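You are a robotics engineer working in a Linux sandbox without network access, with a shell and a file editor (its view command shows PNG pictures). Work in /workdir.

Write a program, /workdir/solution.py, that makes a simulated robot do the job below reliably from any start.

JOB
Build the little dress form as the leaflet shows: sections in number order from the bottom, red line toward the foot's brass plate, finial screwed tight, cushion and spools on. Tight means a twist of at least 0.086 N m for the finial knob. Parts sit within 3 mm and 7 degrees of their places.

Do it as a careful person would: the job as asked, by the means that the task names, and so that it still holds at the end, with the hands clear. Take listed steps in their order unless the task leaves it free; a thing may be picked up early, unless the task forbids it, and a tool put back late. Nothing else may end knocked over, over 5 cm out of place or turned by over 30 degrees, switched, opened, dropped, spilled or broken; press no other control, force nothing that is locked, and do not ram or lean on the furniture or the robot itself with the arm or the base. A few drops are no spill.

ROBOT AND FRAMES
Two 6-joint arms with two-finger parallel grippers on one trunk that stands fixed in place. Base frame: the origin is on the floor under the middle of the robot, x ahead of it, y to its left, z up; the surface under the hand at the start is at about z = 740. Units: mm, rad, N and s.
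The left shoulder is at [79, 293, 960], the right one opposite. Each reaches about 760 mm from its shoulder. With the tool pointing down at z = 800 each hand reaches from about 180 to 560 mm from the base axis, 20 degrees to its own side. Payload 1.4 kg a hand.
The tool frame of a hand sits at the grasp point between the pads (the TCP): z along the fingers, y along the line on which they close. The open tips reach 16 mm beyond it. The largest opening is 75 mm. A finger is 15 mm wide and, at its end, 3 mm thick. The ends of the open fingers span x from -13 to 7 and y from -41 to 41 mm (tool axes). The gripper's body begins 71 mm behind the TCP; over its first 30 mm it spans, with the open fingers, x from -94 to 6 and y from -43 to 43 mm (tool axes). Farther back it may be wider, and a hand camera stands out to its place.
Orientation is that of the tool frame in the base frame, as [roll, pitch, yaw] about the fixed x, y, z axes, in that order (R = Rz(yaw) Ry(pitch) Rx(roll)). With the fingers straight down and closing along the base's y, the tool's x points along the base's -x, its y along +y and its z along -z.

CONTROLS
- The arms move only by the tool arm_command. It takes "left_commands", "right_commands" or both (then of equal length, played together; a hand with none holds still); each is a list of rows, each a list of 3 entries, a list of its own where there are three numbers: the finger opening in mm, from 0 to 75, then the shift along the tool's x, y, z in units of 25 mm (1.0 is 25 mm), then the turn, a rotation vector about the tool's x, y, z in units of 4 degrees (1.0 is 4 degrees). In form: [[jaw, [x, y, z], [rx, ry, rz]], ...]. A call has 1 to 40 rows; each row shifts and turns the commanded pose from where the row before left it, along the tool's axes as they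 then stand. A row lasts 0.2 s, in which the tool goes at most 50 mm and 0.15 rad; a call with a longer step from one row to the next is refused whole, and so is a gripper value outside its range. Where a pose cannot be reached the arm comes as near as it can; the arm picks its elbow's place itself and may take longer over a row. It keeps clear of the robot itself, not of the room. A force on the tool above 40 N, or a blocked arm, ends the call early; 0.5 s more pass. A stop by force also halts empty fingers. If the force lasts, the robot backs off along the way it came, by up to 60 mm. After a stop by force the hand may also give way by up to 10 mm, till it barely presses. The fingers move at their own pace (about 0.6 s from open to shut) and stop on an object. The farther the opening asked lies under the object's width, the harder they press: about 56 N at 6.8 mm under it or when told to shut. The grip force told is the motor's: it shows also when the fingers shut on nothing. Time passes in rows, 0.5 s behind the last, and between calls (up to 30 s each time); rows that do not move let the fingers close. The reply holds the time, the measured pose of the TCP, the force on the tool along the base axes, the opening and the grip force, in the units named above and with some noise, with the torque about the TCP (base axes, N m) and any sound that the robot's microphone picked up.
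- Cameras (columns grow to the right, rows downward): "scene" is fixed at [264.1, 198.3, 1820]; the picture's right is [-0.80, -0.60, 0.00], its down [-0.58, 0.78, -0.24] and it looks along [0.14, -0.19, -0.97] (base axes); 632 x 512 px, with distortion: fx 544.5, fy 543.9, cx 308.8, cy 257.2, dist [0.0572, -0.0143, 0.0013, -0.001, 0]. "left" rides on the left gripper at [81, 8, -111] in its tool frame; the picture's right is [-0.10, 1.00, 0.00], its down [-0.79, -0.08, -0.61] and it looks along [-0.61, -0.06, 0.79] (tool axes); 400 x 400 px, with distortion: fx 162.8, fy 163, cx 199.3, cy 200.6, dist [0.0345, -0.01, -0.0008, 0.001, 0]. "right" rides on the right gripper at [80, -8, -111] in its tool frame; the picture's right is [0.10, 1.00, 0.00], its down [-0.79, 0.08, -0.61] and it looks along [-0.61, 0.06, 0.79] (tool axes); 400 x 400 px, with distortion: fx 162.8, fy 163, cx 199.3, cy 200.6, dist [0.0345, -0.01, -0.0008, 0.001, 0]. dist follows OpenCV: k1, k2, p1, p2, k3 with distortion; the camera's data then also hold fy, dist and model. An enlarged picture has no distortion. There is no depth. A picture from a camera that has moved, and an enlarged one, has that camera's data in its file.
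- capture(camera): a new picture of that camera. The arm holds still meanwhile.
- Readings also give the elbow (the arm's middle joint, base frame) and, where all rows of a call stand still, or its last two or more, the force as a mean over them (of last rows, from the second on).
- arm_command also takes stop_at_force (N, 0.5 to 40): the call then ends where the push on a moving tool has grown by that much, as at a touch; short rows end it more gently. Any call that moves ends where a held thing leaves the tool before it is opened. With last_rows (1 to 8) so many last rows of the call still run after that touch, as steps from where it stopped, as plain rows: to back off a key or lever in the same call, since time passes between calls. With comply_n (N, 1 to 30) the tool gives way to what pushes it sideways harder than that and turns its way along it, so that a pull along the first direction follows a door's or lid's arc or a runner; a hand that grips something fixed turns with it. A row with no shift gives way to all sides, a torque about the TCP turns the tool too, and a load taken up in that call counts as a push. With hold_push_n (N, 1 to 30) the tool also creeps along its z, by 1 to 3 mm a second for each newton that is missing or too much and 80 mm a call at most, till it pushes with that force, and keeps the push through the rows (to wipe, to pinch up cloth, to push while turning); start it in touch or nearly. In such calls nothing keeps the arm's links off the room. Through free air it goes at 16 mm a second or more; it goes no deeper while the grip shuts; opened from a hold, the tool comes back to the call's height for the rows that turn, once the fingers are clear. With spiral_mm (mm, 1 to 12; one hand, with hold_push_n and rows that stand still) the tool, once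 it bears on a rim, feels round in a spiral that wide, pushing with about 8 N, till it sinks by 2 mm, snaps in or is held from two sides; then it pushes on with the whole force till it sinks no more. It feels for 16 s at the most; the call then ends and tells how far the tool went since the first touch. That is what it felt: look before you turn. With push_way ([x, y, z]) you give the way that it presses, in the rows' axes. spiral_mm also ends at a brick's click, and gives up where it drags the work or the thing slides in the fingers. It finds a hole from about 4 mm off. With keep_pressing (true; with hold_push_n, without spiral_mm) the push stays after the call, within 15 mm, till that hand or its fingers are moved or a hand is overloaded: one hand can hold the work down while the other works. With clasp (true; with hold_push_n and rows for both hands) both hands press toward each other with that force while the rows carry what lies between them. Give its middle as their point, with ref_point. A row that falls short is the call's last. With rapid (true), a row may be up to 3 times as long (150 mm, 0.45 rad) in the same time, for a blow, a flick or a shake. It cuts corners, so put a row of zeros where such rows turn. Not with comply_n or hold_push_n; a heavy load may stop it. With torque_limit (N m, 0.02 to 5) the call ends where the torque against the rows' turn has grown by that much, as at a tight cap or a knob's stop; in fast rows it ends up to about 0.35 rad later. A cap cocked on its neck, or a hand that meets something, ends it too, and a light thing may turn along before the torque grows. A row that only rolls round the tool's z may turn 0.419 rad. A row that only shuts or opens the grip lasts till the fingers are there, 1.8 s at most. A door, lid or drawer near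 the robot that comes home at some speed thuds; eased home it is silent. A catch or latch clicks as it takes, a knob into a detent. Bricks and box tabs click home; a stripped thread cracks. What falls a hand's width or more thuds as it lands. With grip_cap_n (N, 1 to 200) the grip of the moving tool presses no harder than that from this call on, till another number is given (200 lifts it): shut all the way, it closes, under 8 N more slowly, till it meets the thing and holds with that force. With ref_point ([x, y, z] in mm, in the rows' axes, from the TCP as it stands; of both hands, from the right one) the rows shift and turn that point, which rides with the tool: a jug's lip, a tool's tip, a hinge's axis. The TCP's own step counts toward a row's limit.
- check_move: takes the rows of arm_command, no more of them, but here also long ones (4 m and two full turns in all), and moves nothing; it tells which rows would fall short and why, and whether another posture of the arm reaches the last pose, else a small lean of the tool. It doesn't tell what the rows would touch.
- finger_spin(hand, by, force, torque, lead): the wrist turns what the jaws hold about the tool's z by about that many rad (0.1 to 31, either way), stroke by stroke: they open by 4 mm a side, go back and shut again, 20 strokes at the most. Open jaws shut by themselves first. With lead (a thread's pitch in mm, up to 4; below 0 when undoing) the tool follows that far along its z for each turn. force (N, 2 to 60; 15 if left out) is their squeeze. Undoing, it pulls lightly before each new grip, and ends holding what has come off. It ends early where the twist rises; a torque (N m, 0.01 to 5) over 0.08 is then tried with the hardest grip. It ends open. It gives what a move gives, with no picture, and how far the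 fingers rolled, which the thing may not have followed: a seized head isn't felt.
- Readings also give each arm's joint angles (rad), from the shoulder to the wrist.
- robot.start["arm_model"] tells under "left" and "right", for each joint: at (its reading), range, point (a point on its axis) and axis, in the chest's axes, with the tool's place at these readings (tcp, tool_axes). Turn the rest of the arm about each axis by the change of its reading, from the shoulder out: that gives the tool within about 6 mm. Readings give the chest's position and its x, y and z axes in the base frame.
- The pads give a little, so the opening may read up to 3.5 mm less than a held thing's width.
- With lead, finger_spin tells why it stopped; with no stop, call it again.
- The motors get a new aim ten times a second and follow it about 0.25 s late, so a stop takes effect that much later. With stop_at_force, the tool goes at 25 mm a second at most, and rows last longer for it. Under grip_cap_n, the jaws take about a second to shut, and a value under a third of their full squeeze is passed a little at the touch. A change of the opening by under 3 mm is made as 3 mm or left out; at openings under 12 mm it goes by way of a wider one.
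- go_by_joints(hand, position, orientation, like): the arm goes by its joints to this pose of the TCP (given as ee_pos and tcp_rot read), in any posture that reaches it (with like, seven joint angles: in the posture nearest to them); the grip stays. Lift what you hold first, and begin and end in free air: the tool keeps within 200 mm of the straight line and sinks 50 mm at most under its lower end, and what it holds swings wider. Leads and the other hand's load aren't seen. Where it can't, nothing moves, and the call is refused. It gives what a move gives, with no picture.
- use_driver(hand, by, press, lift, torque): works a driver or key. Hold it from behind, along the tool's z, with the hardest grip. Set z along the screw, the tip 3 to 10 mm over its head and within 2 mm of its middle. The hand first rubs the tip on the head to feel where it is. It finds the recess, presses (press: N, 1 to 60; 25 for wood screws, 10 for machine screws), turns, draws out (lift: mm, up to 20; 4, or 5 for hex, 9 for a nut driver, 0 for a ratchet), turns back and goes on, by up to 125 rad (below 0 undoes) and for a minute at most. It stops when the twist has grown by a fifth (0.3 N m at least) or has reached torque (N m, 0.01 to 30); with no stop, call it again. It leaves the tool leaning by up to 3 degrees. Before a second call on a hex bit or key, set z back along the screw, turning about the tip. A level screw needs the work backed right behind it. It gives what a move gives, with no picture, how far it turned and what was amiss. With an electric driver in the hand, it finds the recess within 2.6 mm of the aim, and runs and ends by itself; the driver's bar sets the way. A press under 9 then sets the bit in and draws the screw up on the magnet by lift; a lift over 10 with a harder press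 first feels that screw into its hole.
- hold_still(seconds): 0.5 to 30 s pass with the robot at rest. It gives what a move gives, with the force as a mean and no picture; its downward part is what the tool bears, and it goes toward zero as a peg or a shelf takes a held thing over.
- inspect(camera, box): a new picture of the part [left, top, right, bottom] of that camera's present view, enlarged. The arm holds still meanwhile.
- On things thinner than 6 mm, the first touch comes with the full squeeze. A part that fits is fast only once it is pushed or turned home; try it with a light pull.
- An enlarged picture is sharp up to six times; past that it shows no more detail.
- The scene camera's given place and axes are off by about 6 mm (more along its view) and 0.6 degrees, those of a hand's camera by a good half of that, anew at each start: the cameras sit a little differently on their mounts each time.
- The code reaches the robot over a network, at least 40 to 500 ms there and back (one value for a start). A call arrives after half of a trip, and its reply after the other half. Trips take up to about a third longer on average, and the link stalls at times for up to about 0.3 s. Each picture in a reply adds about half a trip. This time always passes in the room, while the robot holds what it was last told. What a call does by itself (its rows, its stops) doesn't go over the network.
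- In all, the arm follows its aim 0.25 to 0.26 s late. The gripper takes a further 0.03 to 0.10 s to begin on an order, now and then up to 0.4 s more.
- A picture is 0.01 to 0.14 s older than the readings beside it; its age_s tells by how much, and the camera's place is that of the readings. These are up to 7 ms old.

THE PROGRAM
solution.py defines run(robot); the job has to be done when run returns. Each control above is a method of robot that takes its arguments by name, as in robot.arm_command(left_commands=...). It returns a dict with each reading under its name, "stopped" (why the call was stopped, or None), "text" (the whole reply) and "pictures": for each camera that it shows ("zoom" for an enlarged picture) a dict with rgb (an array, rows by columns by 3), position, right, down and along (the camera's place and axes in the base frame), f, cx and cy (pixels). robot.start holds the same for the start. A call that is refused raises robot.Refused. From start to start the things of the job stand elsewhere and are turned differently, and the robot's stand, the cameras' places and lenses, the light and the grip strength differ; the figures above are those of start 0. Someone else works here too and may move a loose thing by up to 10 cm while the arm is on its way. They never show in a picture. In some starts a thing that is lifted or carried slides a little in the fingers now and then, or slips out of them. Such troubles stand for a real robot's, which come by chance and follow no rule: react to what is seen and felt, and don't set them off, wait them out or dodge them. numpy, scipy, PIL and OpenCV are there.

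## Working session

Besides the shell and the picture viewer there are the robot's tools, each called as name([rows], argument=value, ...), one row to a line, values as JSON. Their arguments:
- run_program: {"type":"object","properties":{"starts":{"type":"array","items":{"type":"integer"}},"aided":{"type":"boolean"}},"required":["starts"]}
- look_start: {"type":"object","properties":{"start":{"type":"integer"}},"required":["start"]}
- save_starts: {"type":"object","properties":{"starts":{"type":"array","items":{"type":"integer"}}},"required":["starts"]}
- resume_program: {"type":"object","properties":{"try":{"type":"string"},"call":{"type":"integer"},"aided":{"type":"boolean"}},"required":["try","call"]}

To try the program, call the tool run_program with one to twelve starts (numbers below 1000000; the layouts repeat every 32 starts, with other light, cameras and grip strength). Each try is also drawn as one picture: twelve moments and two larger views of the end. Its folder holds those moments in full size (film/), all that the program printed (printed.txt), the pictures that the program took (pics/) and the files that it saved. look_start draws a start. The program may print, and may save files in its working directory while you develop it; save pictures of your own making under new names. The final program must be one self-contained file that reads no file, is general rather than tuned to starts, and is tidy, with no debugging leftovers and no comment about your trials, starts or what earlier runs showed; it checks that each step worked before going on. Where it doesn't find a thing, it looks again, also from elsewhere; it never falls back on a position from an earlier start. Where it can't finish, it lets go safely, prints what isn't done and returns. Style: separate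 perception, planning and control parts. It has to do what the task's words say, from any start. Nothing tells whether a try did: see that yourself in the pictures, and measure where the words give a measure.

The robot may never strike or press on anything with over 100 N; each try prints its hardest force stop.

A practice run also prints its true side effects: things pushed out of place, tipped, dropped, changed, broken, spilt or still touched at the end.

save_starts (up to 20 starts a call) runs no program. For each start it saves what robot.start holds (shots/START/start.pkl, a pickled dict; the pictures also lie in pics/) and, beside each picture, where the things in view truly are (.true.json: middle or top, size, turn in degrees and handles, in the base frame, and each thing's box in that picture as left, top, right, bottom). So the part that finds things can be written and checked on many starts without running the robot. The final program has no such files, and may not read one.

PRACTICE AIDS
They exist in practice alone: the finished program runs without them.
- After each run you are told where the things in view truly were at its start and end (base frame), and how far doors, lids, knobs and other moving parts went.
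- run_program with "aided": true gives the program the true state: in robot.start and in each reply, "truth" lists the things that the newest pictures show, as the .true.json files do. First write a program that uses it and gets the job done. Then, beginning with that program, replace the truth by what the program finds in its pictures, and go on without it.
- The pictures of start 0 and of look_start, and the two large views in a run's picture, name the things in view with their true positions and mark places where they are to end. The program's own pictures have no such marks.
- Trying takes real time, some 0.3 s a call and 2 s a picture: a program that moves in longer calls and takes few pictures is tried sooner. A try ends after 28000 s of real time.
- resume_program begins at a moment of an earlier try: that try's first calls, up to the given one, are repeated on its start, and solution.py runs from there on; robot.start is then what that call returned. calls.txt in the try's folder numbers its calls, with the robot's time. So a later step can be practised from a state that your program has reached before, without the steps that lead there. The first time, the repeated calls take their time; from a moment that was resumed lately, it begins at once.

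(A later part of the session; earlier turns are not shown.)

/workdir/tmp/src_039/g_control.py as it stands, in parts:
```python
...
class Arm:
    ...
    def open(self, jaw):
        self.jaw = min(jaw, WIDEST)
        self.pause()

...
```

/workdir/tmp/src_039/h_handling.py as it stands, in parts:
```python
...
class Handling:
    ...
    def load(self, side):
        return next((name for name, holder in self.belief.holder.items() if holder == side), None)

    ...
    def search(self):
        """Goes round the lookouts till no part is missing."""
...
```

View /workdir/tmp/o.png

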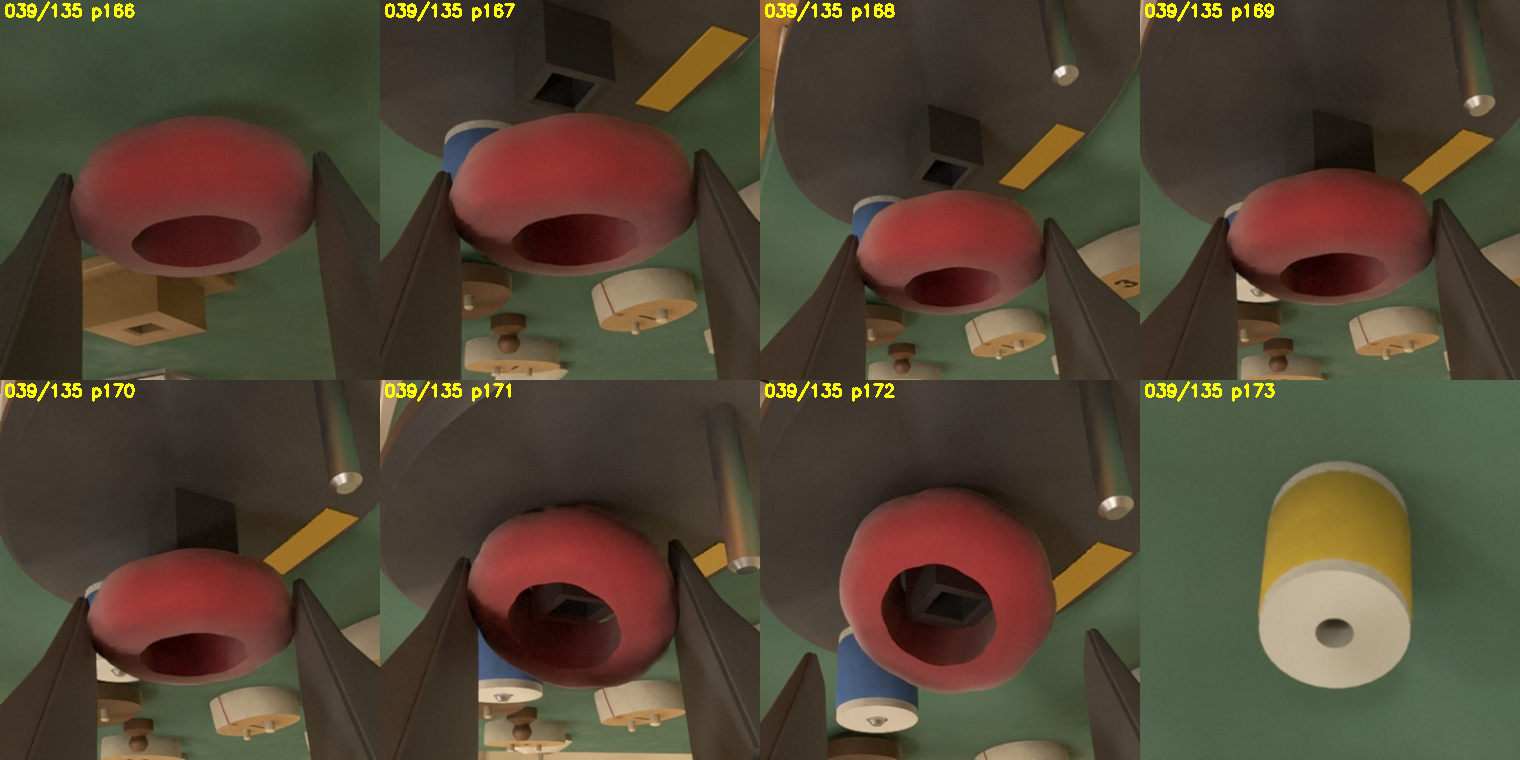

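```bash
cd /workdir && cat > tmp/t51.py <<'E'
import re,glob,sys,collections,numpy as np
Q=collections.defaultdict(list); S=collections.defaultdict(list)
for f in sorted(sum((glob.glob('/workdir/runs/%s_start*/log.txt'%r) for r in sys.argv[1:]),[])):
    name=None; q=None
    for l in open(f):
        m=re.search(r'===== add (.*?) $',l)
        if m: name=m[1]
        m=re.search(r'p(\d+) t\d+\] measure (.*?) q=([\d.]+) n=(\d+) .* True',l)
        if m and m[2]==name: q=(float(m[3]),f.split('/')[-2].replace('_start','/')+':'+m[1])
        if '] left [' in l: Q[name].append(q)
        if '] seated [' in l: S[name].append(q)
for D in (Q,S):
  for n,v in D.items():
    v=sorted(v); print('%-13s n=%d med %.2f  low: %s'%(n,len(v),v[len(v)//2][0],' '.join('%.2f(%s)'%x for x in v[:5])))
  print()
E
python3 tmp/t51.py 029 038 039; for s in 128 129 131 132 134 137 138 139 141 143; do echo $s; sed -n '/===== add cushion/,/===== add yellow/p' runs/039_start$s/log.txt | grep "align\|down\|seated\|left \[\|SETB\|gripped" | cut -d']' -f2- | cut -c1-100 | tr '\n' ';' | cut -c1-700; echo; done
```

```text
blue spool    n=29 med 0.92  low: 0.74(038/101:103) 0.78(029/69:101) 0.80(038/97:108) 0.84(029/45:131) 0.89(029/70:88)
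cushion       n=29 med 0.88  low: 0.42(039/135:172) 0.78(039/134:119) 0.79(039/137:118) 0.81(039/139:133) 0.82(039/129:131)
yellow spool  n=27 med 0.88  low: 0.67(029/66:116) 0.72(038/98:129) 0.74(039/134:131) 0.77(029/45:152) 0.77(029/70:107)
pole          n=25 med 0.81  low: 0.72(039/129:154) 0.74(029/44:141) 0.75(039/143:174) 0.76(039/134:140) 0.77(029/74:137)
hem board     n=24 med 0.91  low: 0.84(029/45:172) 0.88(029/65:163) 0.88(029/73:146) 0.88(038/97:178) 0.88(039/129:163)
section 1     n=24 med 0.95  low: 0.92(029/45:182) 0.92(029/46:178) 0.92(029/75:165) 0.92(039/128:167) 0.92(039/134:165)
section 2     n=24 med 0.87  low: 0.75(039/131:192) 0.80(029/65:182) 0.81(039/128:176) 0.81(039/134:175) 0.82(029/75:177)
section 3     n=25 med 0.87  low: 0.72(039/138:214) 0.73(029/74:175) 0.74(029/66:166) 0.74(039/128:186) 0.77(029/73:180)
section 4     n=24 med 0.84  low: 0.78(039/128:195) 0.79(029/66:177) 0.79(029/70:164) 0.80(038/97:231) 0.81(029/74:185)
section 5     n=24 med 0.88  low: 0.74(039/134:203) 0.76(039/128:204) 0.78(029/44:198) 0.80(029/69:190) 0.82(029/46:218)
section 6     n=25 med 0.87  low: 0.72(029/46:229) 0.72(029/70:183) 0.75(029/73:225) 0.79(039/137:208) 0.81(038/101:254)
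section 7     n=24 med 0.88  low: 0.78(039/128:233) 0.79(029/73:236) 0.80(039/137:220) 0.81(038/97:261) 0.82(029/65:232)
shoulder      n=24 med 0.81  low: 0.65(029/45:250) 0.73(029/69:229) 0.74(029/46:251) 0.74(029/70:206) 0.74(038/101:278)
neck          n=24 med 0.75  low: 0.67(029/75:254) 0.68(039/131:258) 0.68(039/139:248) 0.70(029/70:215) 0.70(039/129:262)
finial        n=24 med 0.87  low: 0.72(029/44:245) 0.79(039/139:258) 0.82(029/75:264) 0.83(029/73:268) 0.84(029/69:247)

blue spool    n=28 med 0.82  low: 0.68(039/128:114) 0.74(038/96:112) 0.78(029/66:95) 0.78(039/134:109) 0.79(029/45:130)
cushion       n=37 med 0.85  low: 0.54(039/135:171) 0.62(029/46:138) 0.65(039/129:117) 0.67(029/65:107) 0.67(029/65:112)
yellow spool  n=27 med 0.80  low: 0.69(038/97:156) 0.76(029/45:151) 0.76(039/135:181) 0.76(039/141:175) 0.77(029/46:147)
pole          n=28 med 0.73  low: 0.44(039/135:193) 0.65(029/74:136) 0.67(029/44:140) 0.68(038/97:166) 0.70(039/128:143)
hem board     n=25 med 0.91  low: 0.79(029/65:157) 0.82(029/65:162) 0.83(029/45:171) 0.85(038/97:177) 0.86(039/129:162)
section 1     n=24 med 0.94  low: 0.88(039/141:207) 0.89(029/45:181) 0.89(039/139:170) 0.91(029/73:154) 0.91(039/134:164)
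section 2     n=24 med 0.88  low: 0.75(029/70:144) 0.77(039/128:175) 0.77(039/134:174) 0.80(029/79:175) 0.82(039/139:180)
section 3     n=24 med 0.87  low: 0.76(029/46:196) 0.76(039/134:183) 0.80(029/44:178) 0.82(029/79:185) 0.82(039/138:213)
section 4     n=24 med 0.84  low: 0.67(039/128:194) 0.76(038/102:193) 0.79(038/97:230) 0.81(029/75:195) 0.82(029/44:187)
section 5     n=24 med 0.88  low: 0.76(029/70:173) 0.81(029/66:186) 0.82(038/102:204) 0.82(039/134:202) 0.84(039/138:231)
section 6     n=24 med 0.88  low: 0.78(039/143:241) 0.80(029/70:182) 0.81(029/73:224) 0.82(029/46:228) 0.82(039/137:207)
section 7     n=24 med 0.89  low: 0.77(039/128:232) 0.80(039/131:238) 0.83(029/74:212) 0.84(029/69:218) 0.84(038/97:260)
shoulder      n=24 med 0.85  low: 0.72(039/128:242) 0.72(039/131:247) 0.74(038/102:257) 0.79(029/70:205) 0.80(039/134:231)
neck          n=24 med 0.63  low: 0.49(029/75:253) 0.52(029/79:271) 0.52(039/129:261) 0.54(029/65:250) 0.56(029/45:259)
finial        n=24 med 0.69  low: 0.56(029/70:223) 0.57(029/73:267) 0.57(029/79:281) 0.59(029/44:244) 0.59(029/69:246)

128
 gripped cushion gap 57.00 width 57.80 force [-0.3  0.1  2.6] moved [-0.   0.6  1.2] ; align [-0.1  0.5 26.3  0.  -0.4  0. ] ; down 17.50 [-0.7 -0.4 14.2] force [ 0.7  0.2 -0.3] ; down -0.50 [-0.3 -1.5 -0.5] force [0.2 0.7 2.6] ; seated [-1.1  0.1  0.2 -0.5 -0.1 -0. ] ; left [-1.  -0.1 -0.7 -0.   0.7  0. ] ;

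129
 gripped cushion gap 55.40 width 57.80 force [-5.4 -1.3  1.1] moved [0.9 1.5 1.7] ; align [-1.4 -1.6 25.7 -0.6  0.1  0. ] ; align [ 0.5 -0.8 26.8 -0.4 -0.2 -0. ] ; down 17.50 [-0.2 -3.1 17. ] force [-0.5 -0.2  3.6] ; down 17.50 [-2.3 -0.7 17.3] force [-0.8 -0.3  0.7] ; down 17.50 [-1.6 -4.2 16.1] force [-0.7  0.2  1.1] ; seated [-1.5 -3.5 16.9 -0.  -0.3 -0. ] ; align [-0.5  2.  27.1  0.4 -0.   0. ] ; align [ 0.4 -0.2 26.2 -0.  -0.2  0. ] ; down 17.50 [-0.8 -2.5 16.4] force [-1.3 -0.6  2.1] ; down 17.50 [ 1.1 -2.3 16.6] force [-0.4  0.4  2.8] ; down 17.50 [-1.2 -1.1 16.5] force [0.2 0.2 3.2] ; seated [-1.9  0.2 17.2 -0.1 -1.  -0. ] ; align [ 0.5 -0.4 26.1  0.2  0.2  0. ] ; down 17.50 [-2.9 -1

131
 gripped cushion gap 55.40 width 57.80 force [-1.3  0.  -0.8] moved [ 0.1  0.6 -0.2] ; align [-2.   0.7 25.6 -0.2  0.2 -0. ] ; align [-0.2 -1.  24.9 -0.3 -0.2  0. ] ; down 17.50 [-2.  -1.8 18.6] force [-1.6 -1.2  3.1] ; down 17.50 [-0.7 -0.9 14.2] force [ 0.8 -0.4 -1. ] ; down -0.50 [-1.  -0.5 -0.5] force [ 0.1 -0.2  1.9] ; seated [-0.3 -0.2  0.3 -0.8  1.3  0. ] ; left [ 0.3  0.3 -0.4  0.3 -0.1  0. ] ;

132
 gripped cushion gap 57.00 width 57.80 force [-1.8  0.7  1. ] moved [ 0.  -0.7  1.3] ; align [-1.7 -1.4 25.3 -0.4 -0.2 -0. ] ; align [ 1.  -0.6 26.2 -0.1 -0.2 -0. ] ; align [-0.5  0.2 26.8 -0.2  0.   0. ] ; down 17.50 [ 0.   0.3 13. ] force [ 0.7 -1.3  0.5] ; down -0.50 [ 0.1 -0.9 -1.1] force [ 0.7 -0.8  1.8] ; seated [ 0.8 -0.4 -0.6 -0.  -0.7  0. ] ; left [-0.7  0.2 -0.5  0.2  0.4  0. ] ;

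134
 gripped cushion gap 57.10 width 57.80 force [-0.6  0.6  2.8] moved [-0.  -2.2 -0.2] ; align [ 0.4 -0.8 26.6 -0.1 -0.3  0. ] ; down 17.50 [-1.6 -0.2 10.9] force [ 1.6 -1.2  0.9] ; down -0.50 [-0.2  1.2 -0.1] force [0.  0.6 2.5] ; seated [-0.3  1.1  0.1 -0.1 -0.1 -0. ] ; left [-0.4  0.9 -0.4  0.1  0.7 -0. ] ;

137
 gripped cushion gap 57.30 width 57.80 force [-1.  -0.4 -0.8] moved [-1.1  0.2 -2.2] ; align [-0.5 -1.2 25.8  0.2 -0.4 -0. ] ; align [-0.4 -0.5 26.1 -0.2 -0.1  0. ] ; down 17.50 [-1.1  0.3 13.3] force [-0.5  0.   0. ] ; down -0.50 [-0.9  1.7 -0.9] force [-1.7  0.9  3.1] ; seated [-1.2 -0.   0.1 -0.4 -0.  -0. ] ; left [-1.3 -0.2 -0.4 -0.1  0.7 -0. ] ;

138
 gripped cushion gap 56.50 width 57.80 force [-0.6 -0.8  1.1] moved [-1.5  1.6 -0.6] ; align [ 1.1 -0.9 27.4 -0.4 -0.5 -0. ] ; align [ 0.5  1.8 26.9  0.4 -0.1 -0. ] ; align [ 0.2 -0.5 25.6  0.   0.  -0. ] ; down 17.50 [ 1.1 -0.7 13.6] force [0.7 0.  0.1] ; down -0.50 [ 1.2 -0.  -1.7] force [ 0.2 -0.1  1.8] ; seated [ 1.1 -0.1 -0.9 -0.2 -0.9  0. ] ; left [-0.7  0.3 -0.5 -0.2  0.4  0. ] ;

139
 gripped cushion gap 57.00 width 57.80 force [-0.6  0.1  0.1] moved [-0.5  1.1 -0.9] ; align [-1.2 -0.5 26.2  0.1 -0.1  0. ] ; align [-0.6  0.7 25.2  0.  -0.   0. ] ; down 17.50 [ 0.1  0.8 13.3] force [ 0.4 -1.1  0.3] ; down -0.50 [-0.3  0.2 -1. ] force [-0.8 -0.4  2.6] ; seated [ 0.1  0.1 -0.3 -0.7  0.5  0. ] ; left [-0.8  1.1 -0.3  0.6  0.5 -0. ] ;

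141
 gripped cushion gap 57.40 width 57.80 force [ 1.  -0.8 -0.4] moved [-1.1 -1.1 -0.7] ; align [ 1.1 -2.  27.  -0.1  0.1  0. ] ; align [-0.7  1.4 25.7  0.1 -0.1  0. ] ; align [-0.1 -0.4 24.8 -0.2 -0.  -0. ] ; down 17.50 [ 0.8  0.5 15.3] force [ 0.3 -1.1 -0.1] ; down 17.50 [-1.9 -4.8 12.2] force [ 1.6 -0.6  0.5] ; SETBACK stopped in row 24 (left hand): the held thing left the tool; the commanded pose is now the ; down [ -1.7  -2.1 -10.5] [-0.4  2.6 11.4] ; gripped cushion gap 56.20 width 57.80 force [-0.8 -0.5 -0.9] moved [-0.4  0.9 -1.4] ; align [-1.4 -1.1 26.7 -0.  -0.1  0. ] ; align [ 0.4 -0.3 27.6  0.1 -0.2  0. ] ; down 17.50 [-1.4 -0.8  9. ] force [-0.4  0.4 -0.7] ; down -0.50 [ 0.1 -0.2 -

143
 gripped cushion gap 55.40 width 57.80 force [1.4 0.2 0.4] moved [-2.7  0.8 -0.2] ; align [-0.9 -2.5 24.2 -0.1  0.   0. ] ; align [-0.6 -0.3 26.3  0.  -0.2 -0. ] ; down 17.50 [-0.5 -2.1 13.9] force [ 0.5 -0.3 -0.2] ; down -0.50 [-0.2  0.4 -0.2] force [-0.3  1.9  3.6] ; seated [-0.2  0.8  0.3 -0.2  0.   0. ] ; left [-0.2  0.7 -0.4 -0.   0.6  0. ] ;
```

```bash
cd /workdir && python3 - <<'E'
import pickle,glob,re,numpy as np,math
np.set_printoptions(precision=2,suppress=True,linewidth=200)
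for f in sorted(glob.glob('/workdir/runs/0[23][79]_start*/log.pkl')+glob.glob('/workdir/runs/038_start*/log.pkl')):
    try: L=pickle.load(open(f,'rb'))
    except Exception as e: continue
    for i,(n,k,r) in enumerate(L):
        t=r.get('text','')
        m=re.search(r'(left|right) hand out of reach.*?\)',t)
        if m or 'blocked' in (r.get('stopped') or ''):
            side=m[1] if m else re.search(r'(left|right)',r['stopped'])[1]
            q=np.delete(r[side+'_joint angles'],2)-np.array([0,0,1,1,1,0])*math.pi/2
            if side=='left': q=q*[-1,1,1,1,-1,-1]
            print(f.split('/')[-2],i,side,q,r[side+'_ee_pos'],r[side+'_force'],(m[0][-75:] if m else 'BLOCKED'),len(k.get(side+'_commands',[])))
E
sed -n 286,301p runs/039_start143/log.txt | cut -c1-150; sed -n 305,320p runs/039_start143/log.txt | grep -v measure | cut -c1-150;  sed -n 330,400p runs/039_start143/log.txt | grep -v measure | cut -c1-150
```

```text
029_start79 166 right [ 0.64  1.02 -0.48 -0.92  0.31  0.78] [513.1, 6.7, 785.7] [0.1, 0.2, -7.0] BLOCKED 2
039_start135 498 left [-0.67  0.39  0.36 -1.2   0.48  0.81] [353.7, 4.7, 852.6] [-0.2, 0.7, -0.1]  arm can't take that pose from this posture; short by 0.0 mm and 0.052 rad) 3
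039_start143 193 right [ 0.63  1.03 -0.49 -0.91  0.31  0.78] [513.8, 4.5, 785.8] [0.9, 0.6, -9.5] BLOCKED 7
039_start143 220 right [ 0.64  1.06 -0.55 -0.88  0.32  0.78] [515.9, 10.4, 784.0] [-0.1, 0.9, -5.8] BLOCKED 7
[c180 p88 t238] spot [ 390.  -407.5  750. ] 30.70321 
[c180 p88 t238] identify section 1 1.09 r0.00 | section 1 0.28 r0.00 | section 7 0.25 r0.00 | section 5 0.23 r0.00 
[c180 p88 t238] ===== place_foot foot 
[c180 p88 t238] plan foot fit right 1.36 0.48 0.00 
[c183 p89 t244] measure foot q=0.70 n=230 px=0.54 True 4.38  chi=3
[c184 p90 t244] measure shoulder q=0.84 n=57 px=1.60 True 1.26  chi=2
[c184 p90 t244] measure pole q=0.71 n=93 px=0.87 True 0.76  chi=2
[c184 p90 t244] measure neck q=0.88 n=25 px=1.97 True 0.79  chi=1
[c185 p90 t250] settle [1.6 0.9 3.5] 
[c187 p91 t251] measure foot q=0.64 n=219 px=0.46 True 2.04  chi=1
[c187 p91 t251] at [ 0.3 -2.6 -2.5] 
[c188 p91 t253] again glide [-1.3 -3.4 -2.6] 
[c189 p91 t254] again glide [-0.   1.7 -0.4] 
[c190 p91 t255] gripped foot gap 20.00 width 20.00 force [0.1 0.4 1.7] moved [-0.9 -0.3 -0.6] 
[c193 p91 t261] STOPPED arm_command stopped in row 7 (right hand): the arm was blocked; the commanded pose is now the measured one 
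[c193 p91 t261] SETBACK stopped in row 7 (right hand): the arm was blocked; the commanded pose is now the measured one 
[c201 p93 t274] ===== find foot 
[c206 p95 t279] spot [527.5 -12.5 750. ] 55.4922 
[c206 p95 t279] identify foot 0.90 r0.00 | foot 0.64 r0.00 
[c206 p95 t279] ===== place_foot foot 
[c206 p95 t279] plan foot fit right 3.41 0.48 0.00 
[c212 p97 t290] settle [ 0.5 -2.8 -1.9] 
[c229 p100 t317] ===== find foot 
[c234 p102 t322] spot [532.5 -10.  750. ] 54.37163 
[c234 p102 t322] identify foot 0.87 r0.00 | foot 0.60 r0.00 
[c234 p102 t322] ===== place_foot foot 
[c234 p102 t322] plan foot fit right 5.45 0.48 0.00 
[c240 p104 t333] settle [-0.6  3.   0.6] 
[c241 p104 t337] settle [ 0.8 -2.1 -0. ] 
[c243 p105 t338] at [-1.  -1.2 -4.3] 
[c244 p105 t339] again glide [0.8 1.  1.4] 
[c245 p105 t341] gripped foot gap 20.00 width 20.00 force [-4.2 -2.2  0.1] moved [-0.7  1.3  0.8] 
[c248 p105 t346] hoist 11.50 [-1.7 -1.8  4.7] [ -0.5  -0.1 -12.6] 
[c249 p106 t346] lifted foot gap 20.00 force [ -0.5  -0.1 -12.6] moved [-0.8 -0.1  1.3  0.1 -0.   0.2] 
[c251 p106 t350] DROPPED foot 
[c254 p108 t351] spot [510.    7.5 750. ] 51.177654 
[c254 p108 t351] identify foot 0.31 r0.00 | foot 0.14 r0.00 
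[c254 p108 t351] identify foot 0.25 r0.00 | foot 0.25 r0.00 | foot 0.24 r0.00 | foot 0.15 r0.00 
[c255 p109 t351] spot [567.5 147.5 750. ] 31.803255 
[c255 p109 t351] identify section 5 0.25 r0.00 | hem board 0.23 r0.00 | section 6 0.19 r0.00 | section 6 0.19 r0.00 
[c255 p109 t351] identify foot 0.39 r0.00 
[c256 p110 t351] spot [737.5 -30.  750. ] 48.036312 
[c256 p110 t351] identify section 4 0.24 r0.00 | shoulder 0.22 r0.00 | shoulder 0.20 r0.00 | section 4 0.19 r0.00 
[c256 p110 t351] identify foot 0.12 r0.00 | foot 0.12 r0.00 | foot 0.11 r0.00 | foot 0.10 r0.00 
[c256 p110 t351] ===== find foot 
[c261 p112 t358] spot [492.5   2.5 750. ] 54.21152 
[c261 p112 t358] identify foot 0.92 r0.00 | foot 0.66 r0.00 
[c261 p112 t358] ===== place_foot foot 
[c261 p112 t358] plan foot fit left 1.44 0.38 0.00 
[c269 p114 t377] settle [2.8 1.1 3.8] 
[c270 p114 t381] settle [ 0.1 -0.3 -1.9] 
[c272 p115 t383] at [-2.7  0.7 -4.4] 
[c273 p115 t384] again glide [ 0.8 -0.4  2.1] 
[c274 p115 t385] again glide [-1.1 -2.5 -1.6] 
[c275 p115 t389] again ease [-1.5 -1.   0.2] 
[c276 p115 t391] gripped foot gap 20.00 width 20.00 force [ 1.9 -1.   0.4] moved [-0.8 -1.7  0.2] 
[c279 p115 t395] hoist 11.50 [0.3 1.4 1.5] [  0.5  -0.4 -11.4] 
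```

```bash
cd /workdir && ls src tmp | head -100 && wc -l src/*.py
```

```text
src:
a_geometry.py
b_shapes.py
c_vision.py
d_belief.py
e_eyes.py
f_planning.py
g_control.py
h_handling.py
i_building.py
j_job.py
kin0.py
models0.py
vis0.py
z_dev.py

tmp:
a.png
a.txt
armfit.py
armfit2.py
b.png
b.txt
build.py
bundle.py
collect1.py
colstats.py
compl.py
cover.py
cover2.py
cover3.py
cover4.py
ctx.py
d1.py
digits.pkl
drift.py
e1.py
e2.py
e3.py
e30.py
e32.py
e32b.py
e33.py
e33b.py
e34.py
e35.py
e36.py
e37.py
e38.py
e39.py
e40.py
e41.py
e42.py
e43.py
e44.py
e45.py
e46.py
e47.py
e48.py
ed.py
f.png
f_before33.py
finger.npy
fingerfit.py
fingerfit2.py
h_job_old.py
init_views.py
lagplot.py
lagplot2.py
lags.pkl
lagstats.py
last.py
layouts.py
lint.py
m0.png
m1.png
m2.png
main_all.py
main_drop.py
main_exp.py
main_fin.py
main_fin2.py
main_ins.py
main_probe.py
main_roll.py
main_sl.py
main_steps.py
main_stress.py
main_survey.py
main_swing.py
main_until.py
map.py
mkck.py
mont.py
o.png
o2.png
orbit.py
ov.py
params.json
params_a.json
   166 src/a_geometry.py
   265 src/b_shapes.py
   257 src/c_vision.py
   167 src/d_belief.py
   343 src/e_eyes.py
   430 src/f_planning.py
   193 src/g_control.py
   261 src/h_handling.py
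   252 src/i_building.py
   142 src/j_job.py
    71 src/kin0.py
    64 src/models0.py
   112 src/vis0.py
   123 src/z_dev.py
  2846 total
```

```bash
cd /workdir && cat src/i_building.py
```

```text
from h_handling import *

# ======================================================================================================
# Skills: fitting parts and tightening the finial
# ======================================================================================================

# How far the top of the form may shift and turn while the finial is turned, and the finial against that top.
SWAYING, ON_STUD = np.array([1.0, 1.0, 0.3, 0.004, 0.004, 0.08]), np.array([0.5, 0.5, 0.6, 0.015, 0.015, 0.01])
# How far a part may lie from under the place where it slipped out.
DROPPED = np.array([3.0, 3.0, 4.0, 0.1, 0.1, 0.06])
# How hard a part is pressed home.
PUSH = 3.0
# How high the finial stands over its seat when its thread begins to take.
THREAD = 6.0
# Turning the finial twists the form: first by the play of its joints, then like a spring of about 0.6 N m a rad.
PLAY_TWIST, TIGHT_TWIST, MOST_TWIST = 0.27, 0.5, 0.57
# What the wrist must feel beyond the free running of the finial, in N m: well over the 0.086 that count as tight.
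TIGHT_TORQUE = 0.12
# Swings of the form's top that leave each joint in the middle of its play.
SWAYS = (0.22, -0.18, 0.14, -0.1, 0.06, -0.03, 0.0)


def support_of(name):
    return "foot" if name in ORDER[1:5] else "shoulder" if name == "finial" else ORDER[ORDER.index(name) - 1]


class Building(Handling):
    """Puts held parts on the form by sight, and works the finial."""

    def seat_of(self, name):
        """The pose in which a part sits on the one under it; of alike ones, that nearest to its present turn."""
        under = support_of(name)
        seat = self.belief.where(under) @ inv(PLACES[under][0]) @ PLACES[name][0]
        step = 1e-3 if name in ROUND else math.pi / 2 if name == "pole" else math.tau
        if under == "pole":
            quarters = round(heading(inv(seat) @ self.belief.where("foot")) / (math.pi / 2))
            seat = seat @ pose(rz(quarters * math.pi / 2))
        return seat @ pose(rz(step * round(heading(inv(seat) @ self.belief.where(name)) / step)))

    def offset(self, name):
        """The twist from a part's seat to where it is."""
        return twist(inv(self.seat_of(name)) @ self.belief.where(name))

    def over_seat(self, name, height, turn=0.0):
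        """The tool pose that holds a part at a height over its seat."""
        return self.seat_of(name) @ pose(rz(turn), UP * height) @ inv(self.belief.poses[name])

    def watch(self, side, name, spread=ON_FORM / 2, both=False):
        """Measures a part and, if it shows, the one under it, which may have moved by a spread."""
        eye, under = self.eyes[side], support_of(name)
        points = [carry(T, SHAPES[name].vertices) for T in (self.belief.where(name), self.seat_of(name))]
        if under != "foot":
            vertices = SHAPES[under].vertices
            points.append(carry(self.belief.where(under), vertices[vertices[:, 2] > SHAPES[under].height - 48]))
        view = eye.zoom(np.vstack(points), 25 if under == "foot" else 8)
        if not any(eye.measure(view, name, 0.4, IN_HAND * scale) for scale in (0.33, 1, 3, 7)):
            raise Setback(f"the {name} doesn't show where it should")
        if not any(eye.measure(view, under, 0.4, spread * scale) for scale in ((1, 3, 8) if both else (1,))) and both:
            raise Setback(f"the {under} doesn't show where it should")

    def align(self, side, name, height):
        """Brings a held part to a height right over its seat."""
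        for _ in range(4):
            self.arms[side].ease(self.over_seat(name, height))
            self.watch(side, name)
            note("align", self.offset(name) * [1, 1, 1, 57, 57, 57])
            if norm(self.offset(name)[:2]) < 1.1:
                break

    def lower(self, side, name, floor):
        """Wiggles a part in at its entry, and on down to a height over its seat."""
        arm, entry = self.arms[side], PLACES[name][1]
        height, stuck = self.offset(name)[2], 0
        while height > floor + 0.8 and stuck < 2:
            aim = floor - 0.5 if height < entry - 5 else max(entry - 2.5, floor - 0.5)
            heights = np.linspace(height, aim, int(abs(height - aim) / 2.2) + 2)[1:]
            arm.wiggle([self.over_seat(name, h) for h in heights], PUSH)
            stuck += self.offset(name)[2] > height - 1.5
            height = self.offset(name)[2]
            note("down", aim, self.offset(name)[:3], "force", arm.force)
        arm.relax()

    def fit(self, move):
        """Puts the held part on the form. The finial is only started on its thread."""
        name, side = move.name, move.side
        arm, belief, entry = self.arms[side], self.belief, PLACES[name][1]
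        floor = THREAD * (name == "finial")
        self.hover(side, move.target @ inv(belief.poses[name]), entry + 26, entry + 18, entry + 12)
        self.check_load(side)
        self.watch(side, name, ON_FORM * 2, both=True)
        for _ in range(3):
            self.align(side, name, entry + 6)
            self.lower(side, name, floor)
            if name == "finial":
                arm.trace([self.over_seat(name, floor - 2, -0.1 * (k + 1)) for k in range(10)])
            self.watch(side, name)
            note("seated", self.offset(name) * [1, 1, 1, 57, 57, 57])
            if self.offset(name)[2] < max(entry - 4, floor + 0.8):
                break
            if name == "finial":
                arm.trace([self.over_seat(name, entry + 2, 0.1 * (k + 1)) for k in range(10)])
            arm.glide(self.over_seat(name, entry + 8), 25)
        else:
            raise Setback(f"the {name} won't go on")
        seat = self.seat_of(name) @ shift(0, 0, floor)
        self.let_go(side)
        belief.put_on(name, support_of(name), seat, ON_FORM * 2)
        self.rise(side, 28)
        if not self.seated(side, name):
            raise Setback(f"the {name} doesn't sit right")

    def seated(self, side, name):
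        self.watch(side, name)
        offset = self.offset(name) - [0, 0, THREAD * (name == "finial"), 0, 0, 0]
        note("left", offset * [1, 1, 1, 57, 57, 57])
        return norm(offset[:2]) < 2.5 and abs(offset[2]) < 2.0 and norm(offset[3:]) < 0.1

    def lose(self, name):
        """A part that slips out over its seat may well have dropped onto it, or onto what sticks up there."""
        aside = self.offset(name)[:2] if self.belief.on_foot(name) and support_of(name) in self.built else [99, 99]
        if norm(aside) < max(6, 0.6 * SHAPES[name].radius):
            height = 2 if norm(aside) < 3 else min(PLACES[name][1], 12) - 2
            self.belief.put_on(name, support_of(name), self.seat_of(name) @ shift(*aside, height), DROPPED)
        else:
            self.belief.forget(name)

    def form_twist(self, side):
        """Looks at the top of the form; gives how far it is twisted clockwise against the foot."""
        eye, height = self.eyes[side], np.clip(self.offset("finial")[2], 0, THREAD + 1)
        view = eye.zoom(np.vstack([carry(self.belief.where(name), SHAPES[name].vertices)
                                   for name in ("shoulder", "finial")]), 8)
        if not any(eye.measure(view, "shoulder", 0.4, SWAYING * scale) for scale in (1, [3] * 3 + [1] * 3, 6)):
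            raise Setback("the shoulder doesn't show where it should")
        self.belief.put_on("finial", "shoulder", self.seat_of("finial") @ shift(0, 0, height), ON_STUD)
        if not any(eye.measure(view, "finial", 0.35, ON_STUD * scale) for scale in (0, [2, 2, 5, 1, 1, 0])):
            raise Setback("the finial doesn't show where it should")
        turned = -heading(inv(self.belief.where("foot")) @ self.belief.where("shoulder"))
        note("twist", math.degrees(turned), "height", self.offset("finial")[2], self.arms[side].force, float(self.arms[side].torque[2]))
        return turned

    def round_finial(self, strokes, azimuth):
        """The pose of a hand that is to grip the finial from an azimuth."""
        return pose(rz(azimuth), self.belief.where("finial")[:3, 3]) @ strokes.grasp.hand

    def come_to_finial(self):
        """Brings an open hand round the finial; gives the strokes that it can make there."""
        plans = [self.planner.plan_strokes(side) for side in sorted(SIDES, key=lambda side: side != self.busy)]
        strokes = next((plan for plan in plans if plan), None)
        if strokes is None:
            raise Setback("no hand can turn the finial")
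        side, middle = strokes.side, (strokes.first + strokes.last) / 2
        self.arms[side].jaw = strokes.grasp.opening
        self.hover(side, self.round_finial(strokes, middle), 28, 20, 10)
        self.form_twist(side)
        self.arms[side].glide(self.round_finial(strokes, middle))
        return strokes, middle

    def grip_finial(self, strokes, now, azimuth):
        """Swings the open hand round the finial to an azimuth and grips. Gives its pose against the form's axis."""
        side, arm = strokes.side, self.arms[strokes.side]
        if abs(azimuth - now) > 0.01:
            arm.trace([self.round_finial(strokes, a) for a in np.linspace(now, azimuth, 13)[1:]], 200)
        for _ in range(3):
            self.form_twist(side)
            T = self.round_finial(strokes, azimuth)
            note("knob", arm.miss(T))
            if norm(arm.miss(T) / [2.5, 2.5, 1.5]) < 1:
                break
            arm.ease(T)
        hand = inv(pose(rz(azimuth), self.belief.where("finial")[:3, 3])) @ self.belief.hand(side)
        hand[1, 3] = 0
        arm.shut(FULL_GRIP)
        if abs(arm.gap - strokes.grasp.width + 1) > 3:
            raise Setback("the fingers didn't close on the finial")
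        return hand

    def turn_finial(self, side, hand, start, end, share):
        """Carries the gripped finial round the form's axis between two azimuths; gives the form's twist.

        The top of the form is expected to turn along by a share of that.
        """
        centre = [*self.belief.where("foot")[:2, 3], self.belief.where("finial")[2, 3] - 0.3]
        azimuths = np.linspace(start, end, int(abs(end - start) / 0.1) + 2)[1:]
        self.arms[side].trace([pose(rz(azimuth), centre) @ hand for azimuth in azimuths], torque_limit=0.3)
        self.belief.poses["shoulder"] = self.belief.poses["shoulder"] @ pose(rz(share * (end - start)))
        return self.form_twist(side)

    def stroke(self, strokes, hand, step, running):
        """Turns the gripped finial in steps till the stroke ends or it is tight, then lets the form unwind.

        Gives the hand's azimuth and whether the finial is tight. Adds to the torques felt while it runs free.
        """
        side, azimuth, turned, tight = strokes.side, strokes.first, 0.0, False
        while azimuth > strokes.last + 0.01 and not tight:
            loaded = turned > PLAY_TWIST + 0.04
            start, azimuth = azimuth, max(azimuth - (0.12 if loaded else step), strokes.last)
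            turned = self.turn_finial(side, hand, start, azimuth, 0.4 * loaded)
            torque = self.arms[side].torque[2]
            if turned < PLAY_TWIST + 0.04:
                running.append(torque)
            tight = turned > (TIGHT_TWIST if torque - np.median(running or [0.05]) > TIGHT_TORQUE else MOST_TWIST)
        if turned > PLAY_TWIST + 0.04:
            note("LOADED", math.degrees(turned), float(torque), float(np.median(running or [0.05])), tight)
            start, azimuth = azimuth, min(azimuth + turned - PLAY_TWIST, strokes.first)
            self.turn_finial(side, hand, start, azimuth, 1.0)
        return azimuth, tight

    def tighten(self):
        """Screws the finial down stroke by stroke, with care in the first strokes and near its seat."""
        strokes, azimuth = self.come_to_finial()
        side, heights, running, tight = strokes.side, [], [], False
        while not tight:
            hand = self.grip_finial(strokes, azimuth, strokes.first)
            heights.append(self.offset("finial")[2])
            if len(heights) > 10 and heights[-11] - heights[-1] < 0.5:
                raise Setback("the finial doesn't go down")
            step = 0.2 if heights[-1] < 0.45 else 0.45 if len(heights) < 2 or heights[-1] < 0.9 else math.pi
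            azimuth, tight = self.stroke(strokes, hand, step, running)
            self.arms[side].open(strokes.grasp.opening)
        self.form_twist(side)
        self.rise(side, 28)
        if self.offset("finial")[2] > 1.5:
            raise Setback("the finial jams above its seat")

    def straighten(self):
        """Sways the form by its tight finial less and less, till its top is in line with the foot."""
        strokes, azimuth = self.come_to_finial()
        side, hand = strokes.side, self.grip_finial(strokes, azimuth, azimuth)
        turned = self.form_twist(side)
        for count, wanted in enumerate(SWAYS + (0.0,) * 3):
            if count < len(SWAYS) or abs(turned) > 0.025:
                start, azimuth = azimuth, float(np.clip(azimuth + turned + wanted, strokes.last, strokes.first))
                turned = self.turn_finial(side, hand, start, azimuth, 1.0)
        self.arms[side].open(strokes.grasp.opening)
        self.rise(side, 28)
        return strokes

    def review(self, strokes):
        """Looks over the whole form from a step back; gives each part's twist from its place on the foot."""
        side, belief, eye = strokes.side, self.belief, self.eyes[strokes.side]
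        middle = (strokes.first + strokes.last) / 2
        self.hover(side, shift(*rz(middle) @ [-70, 0, 0]) @ self.round_finial(strokes, middle), 0, -20)
        for name in ORDER[ORDER.index("hem board"):ORDER.index("shoulder")]:
            belief.put_on(name, "foot", belief.where("foot") @ PLACES[name][0], SWAYING)
        offsets = {}
        for names in (ORDER[:5], ORDER[5:]):
            view = eye.zoom(np.vstack([carry(belief.where(name), SHAPES[name].vertices) for name in names]), 8)
            for name in names:
                if eye.measure(view, name, 0.35, ON_FORM):
                    offsets[name] = twist(inv(belief.where("foot") @ PLACES[name][0]) @ belief.where(name))
                    note("review", name, offsets[name] * [1, 1, 1, 57, 57, 57])
        return offsets
```

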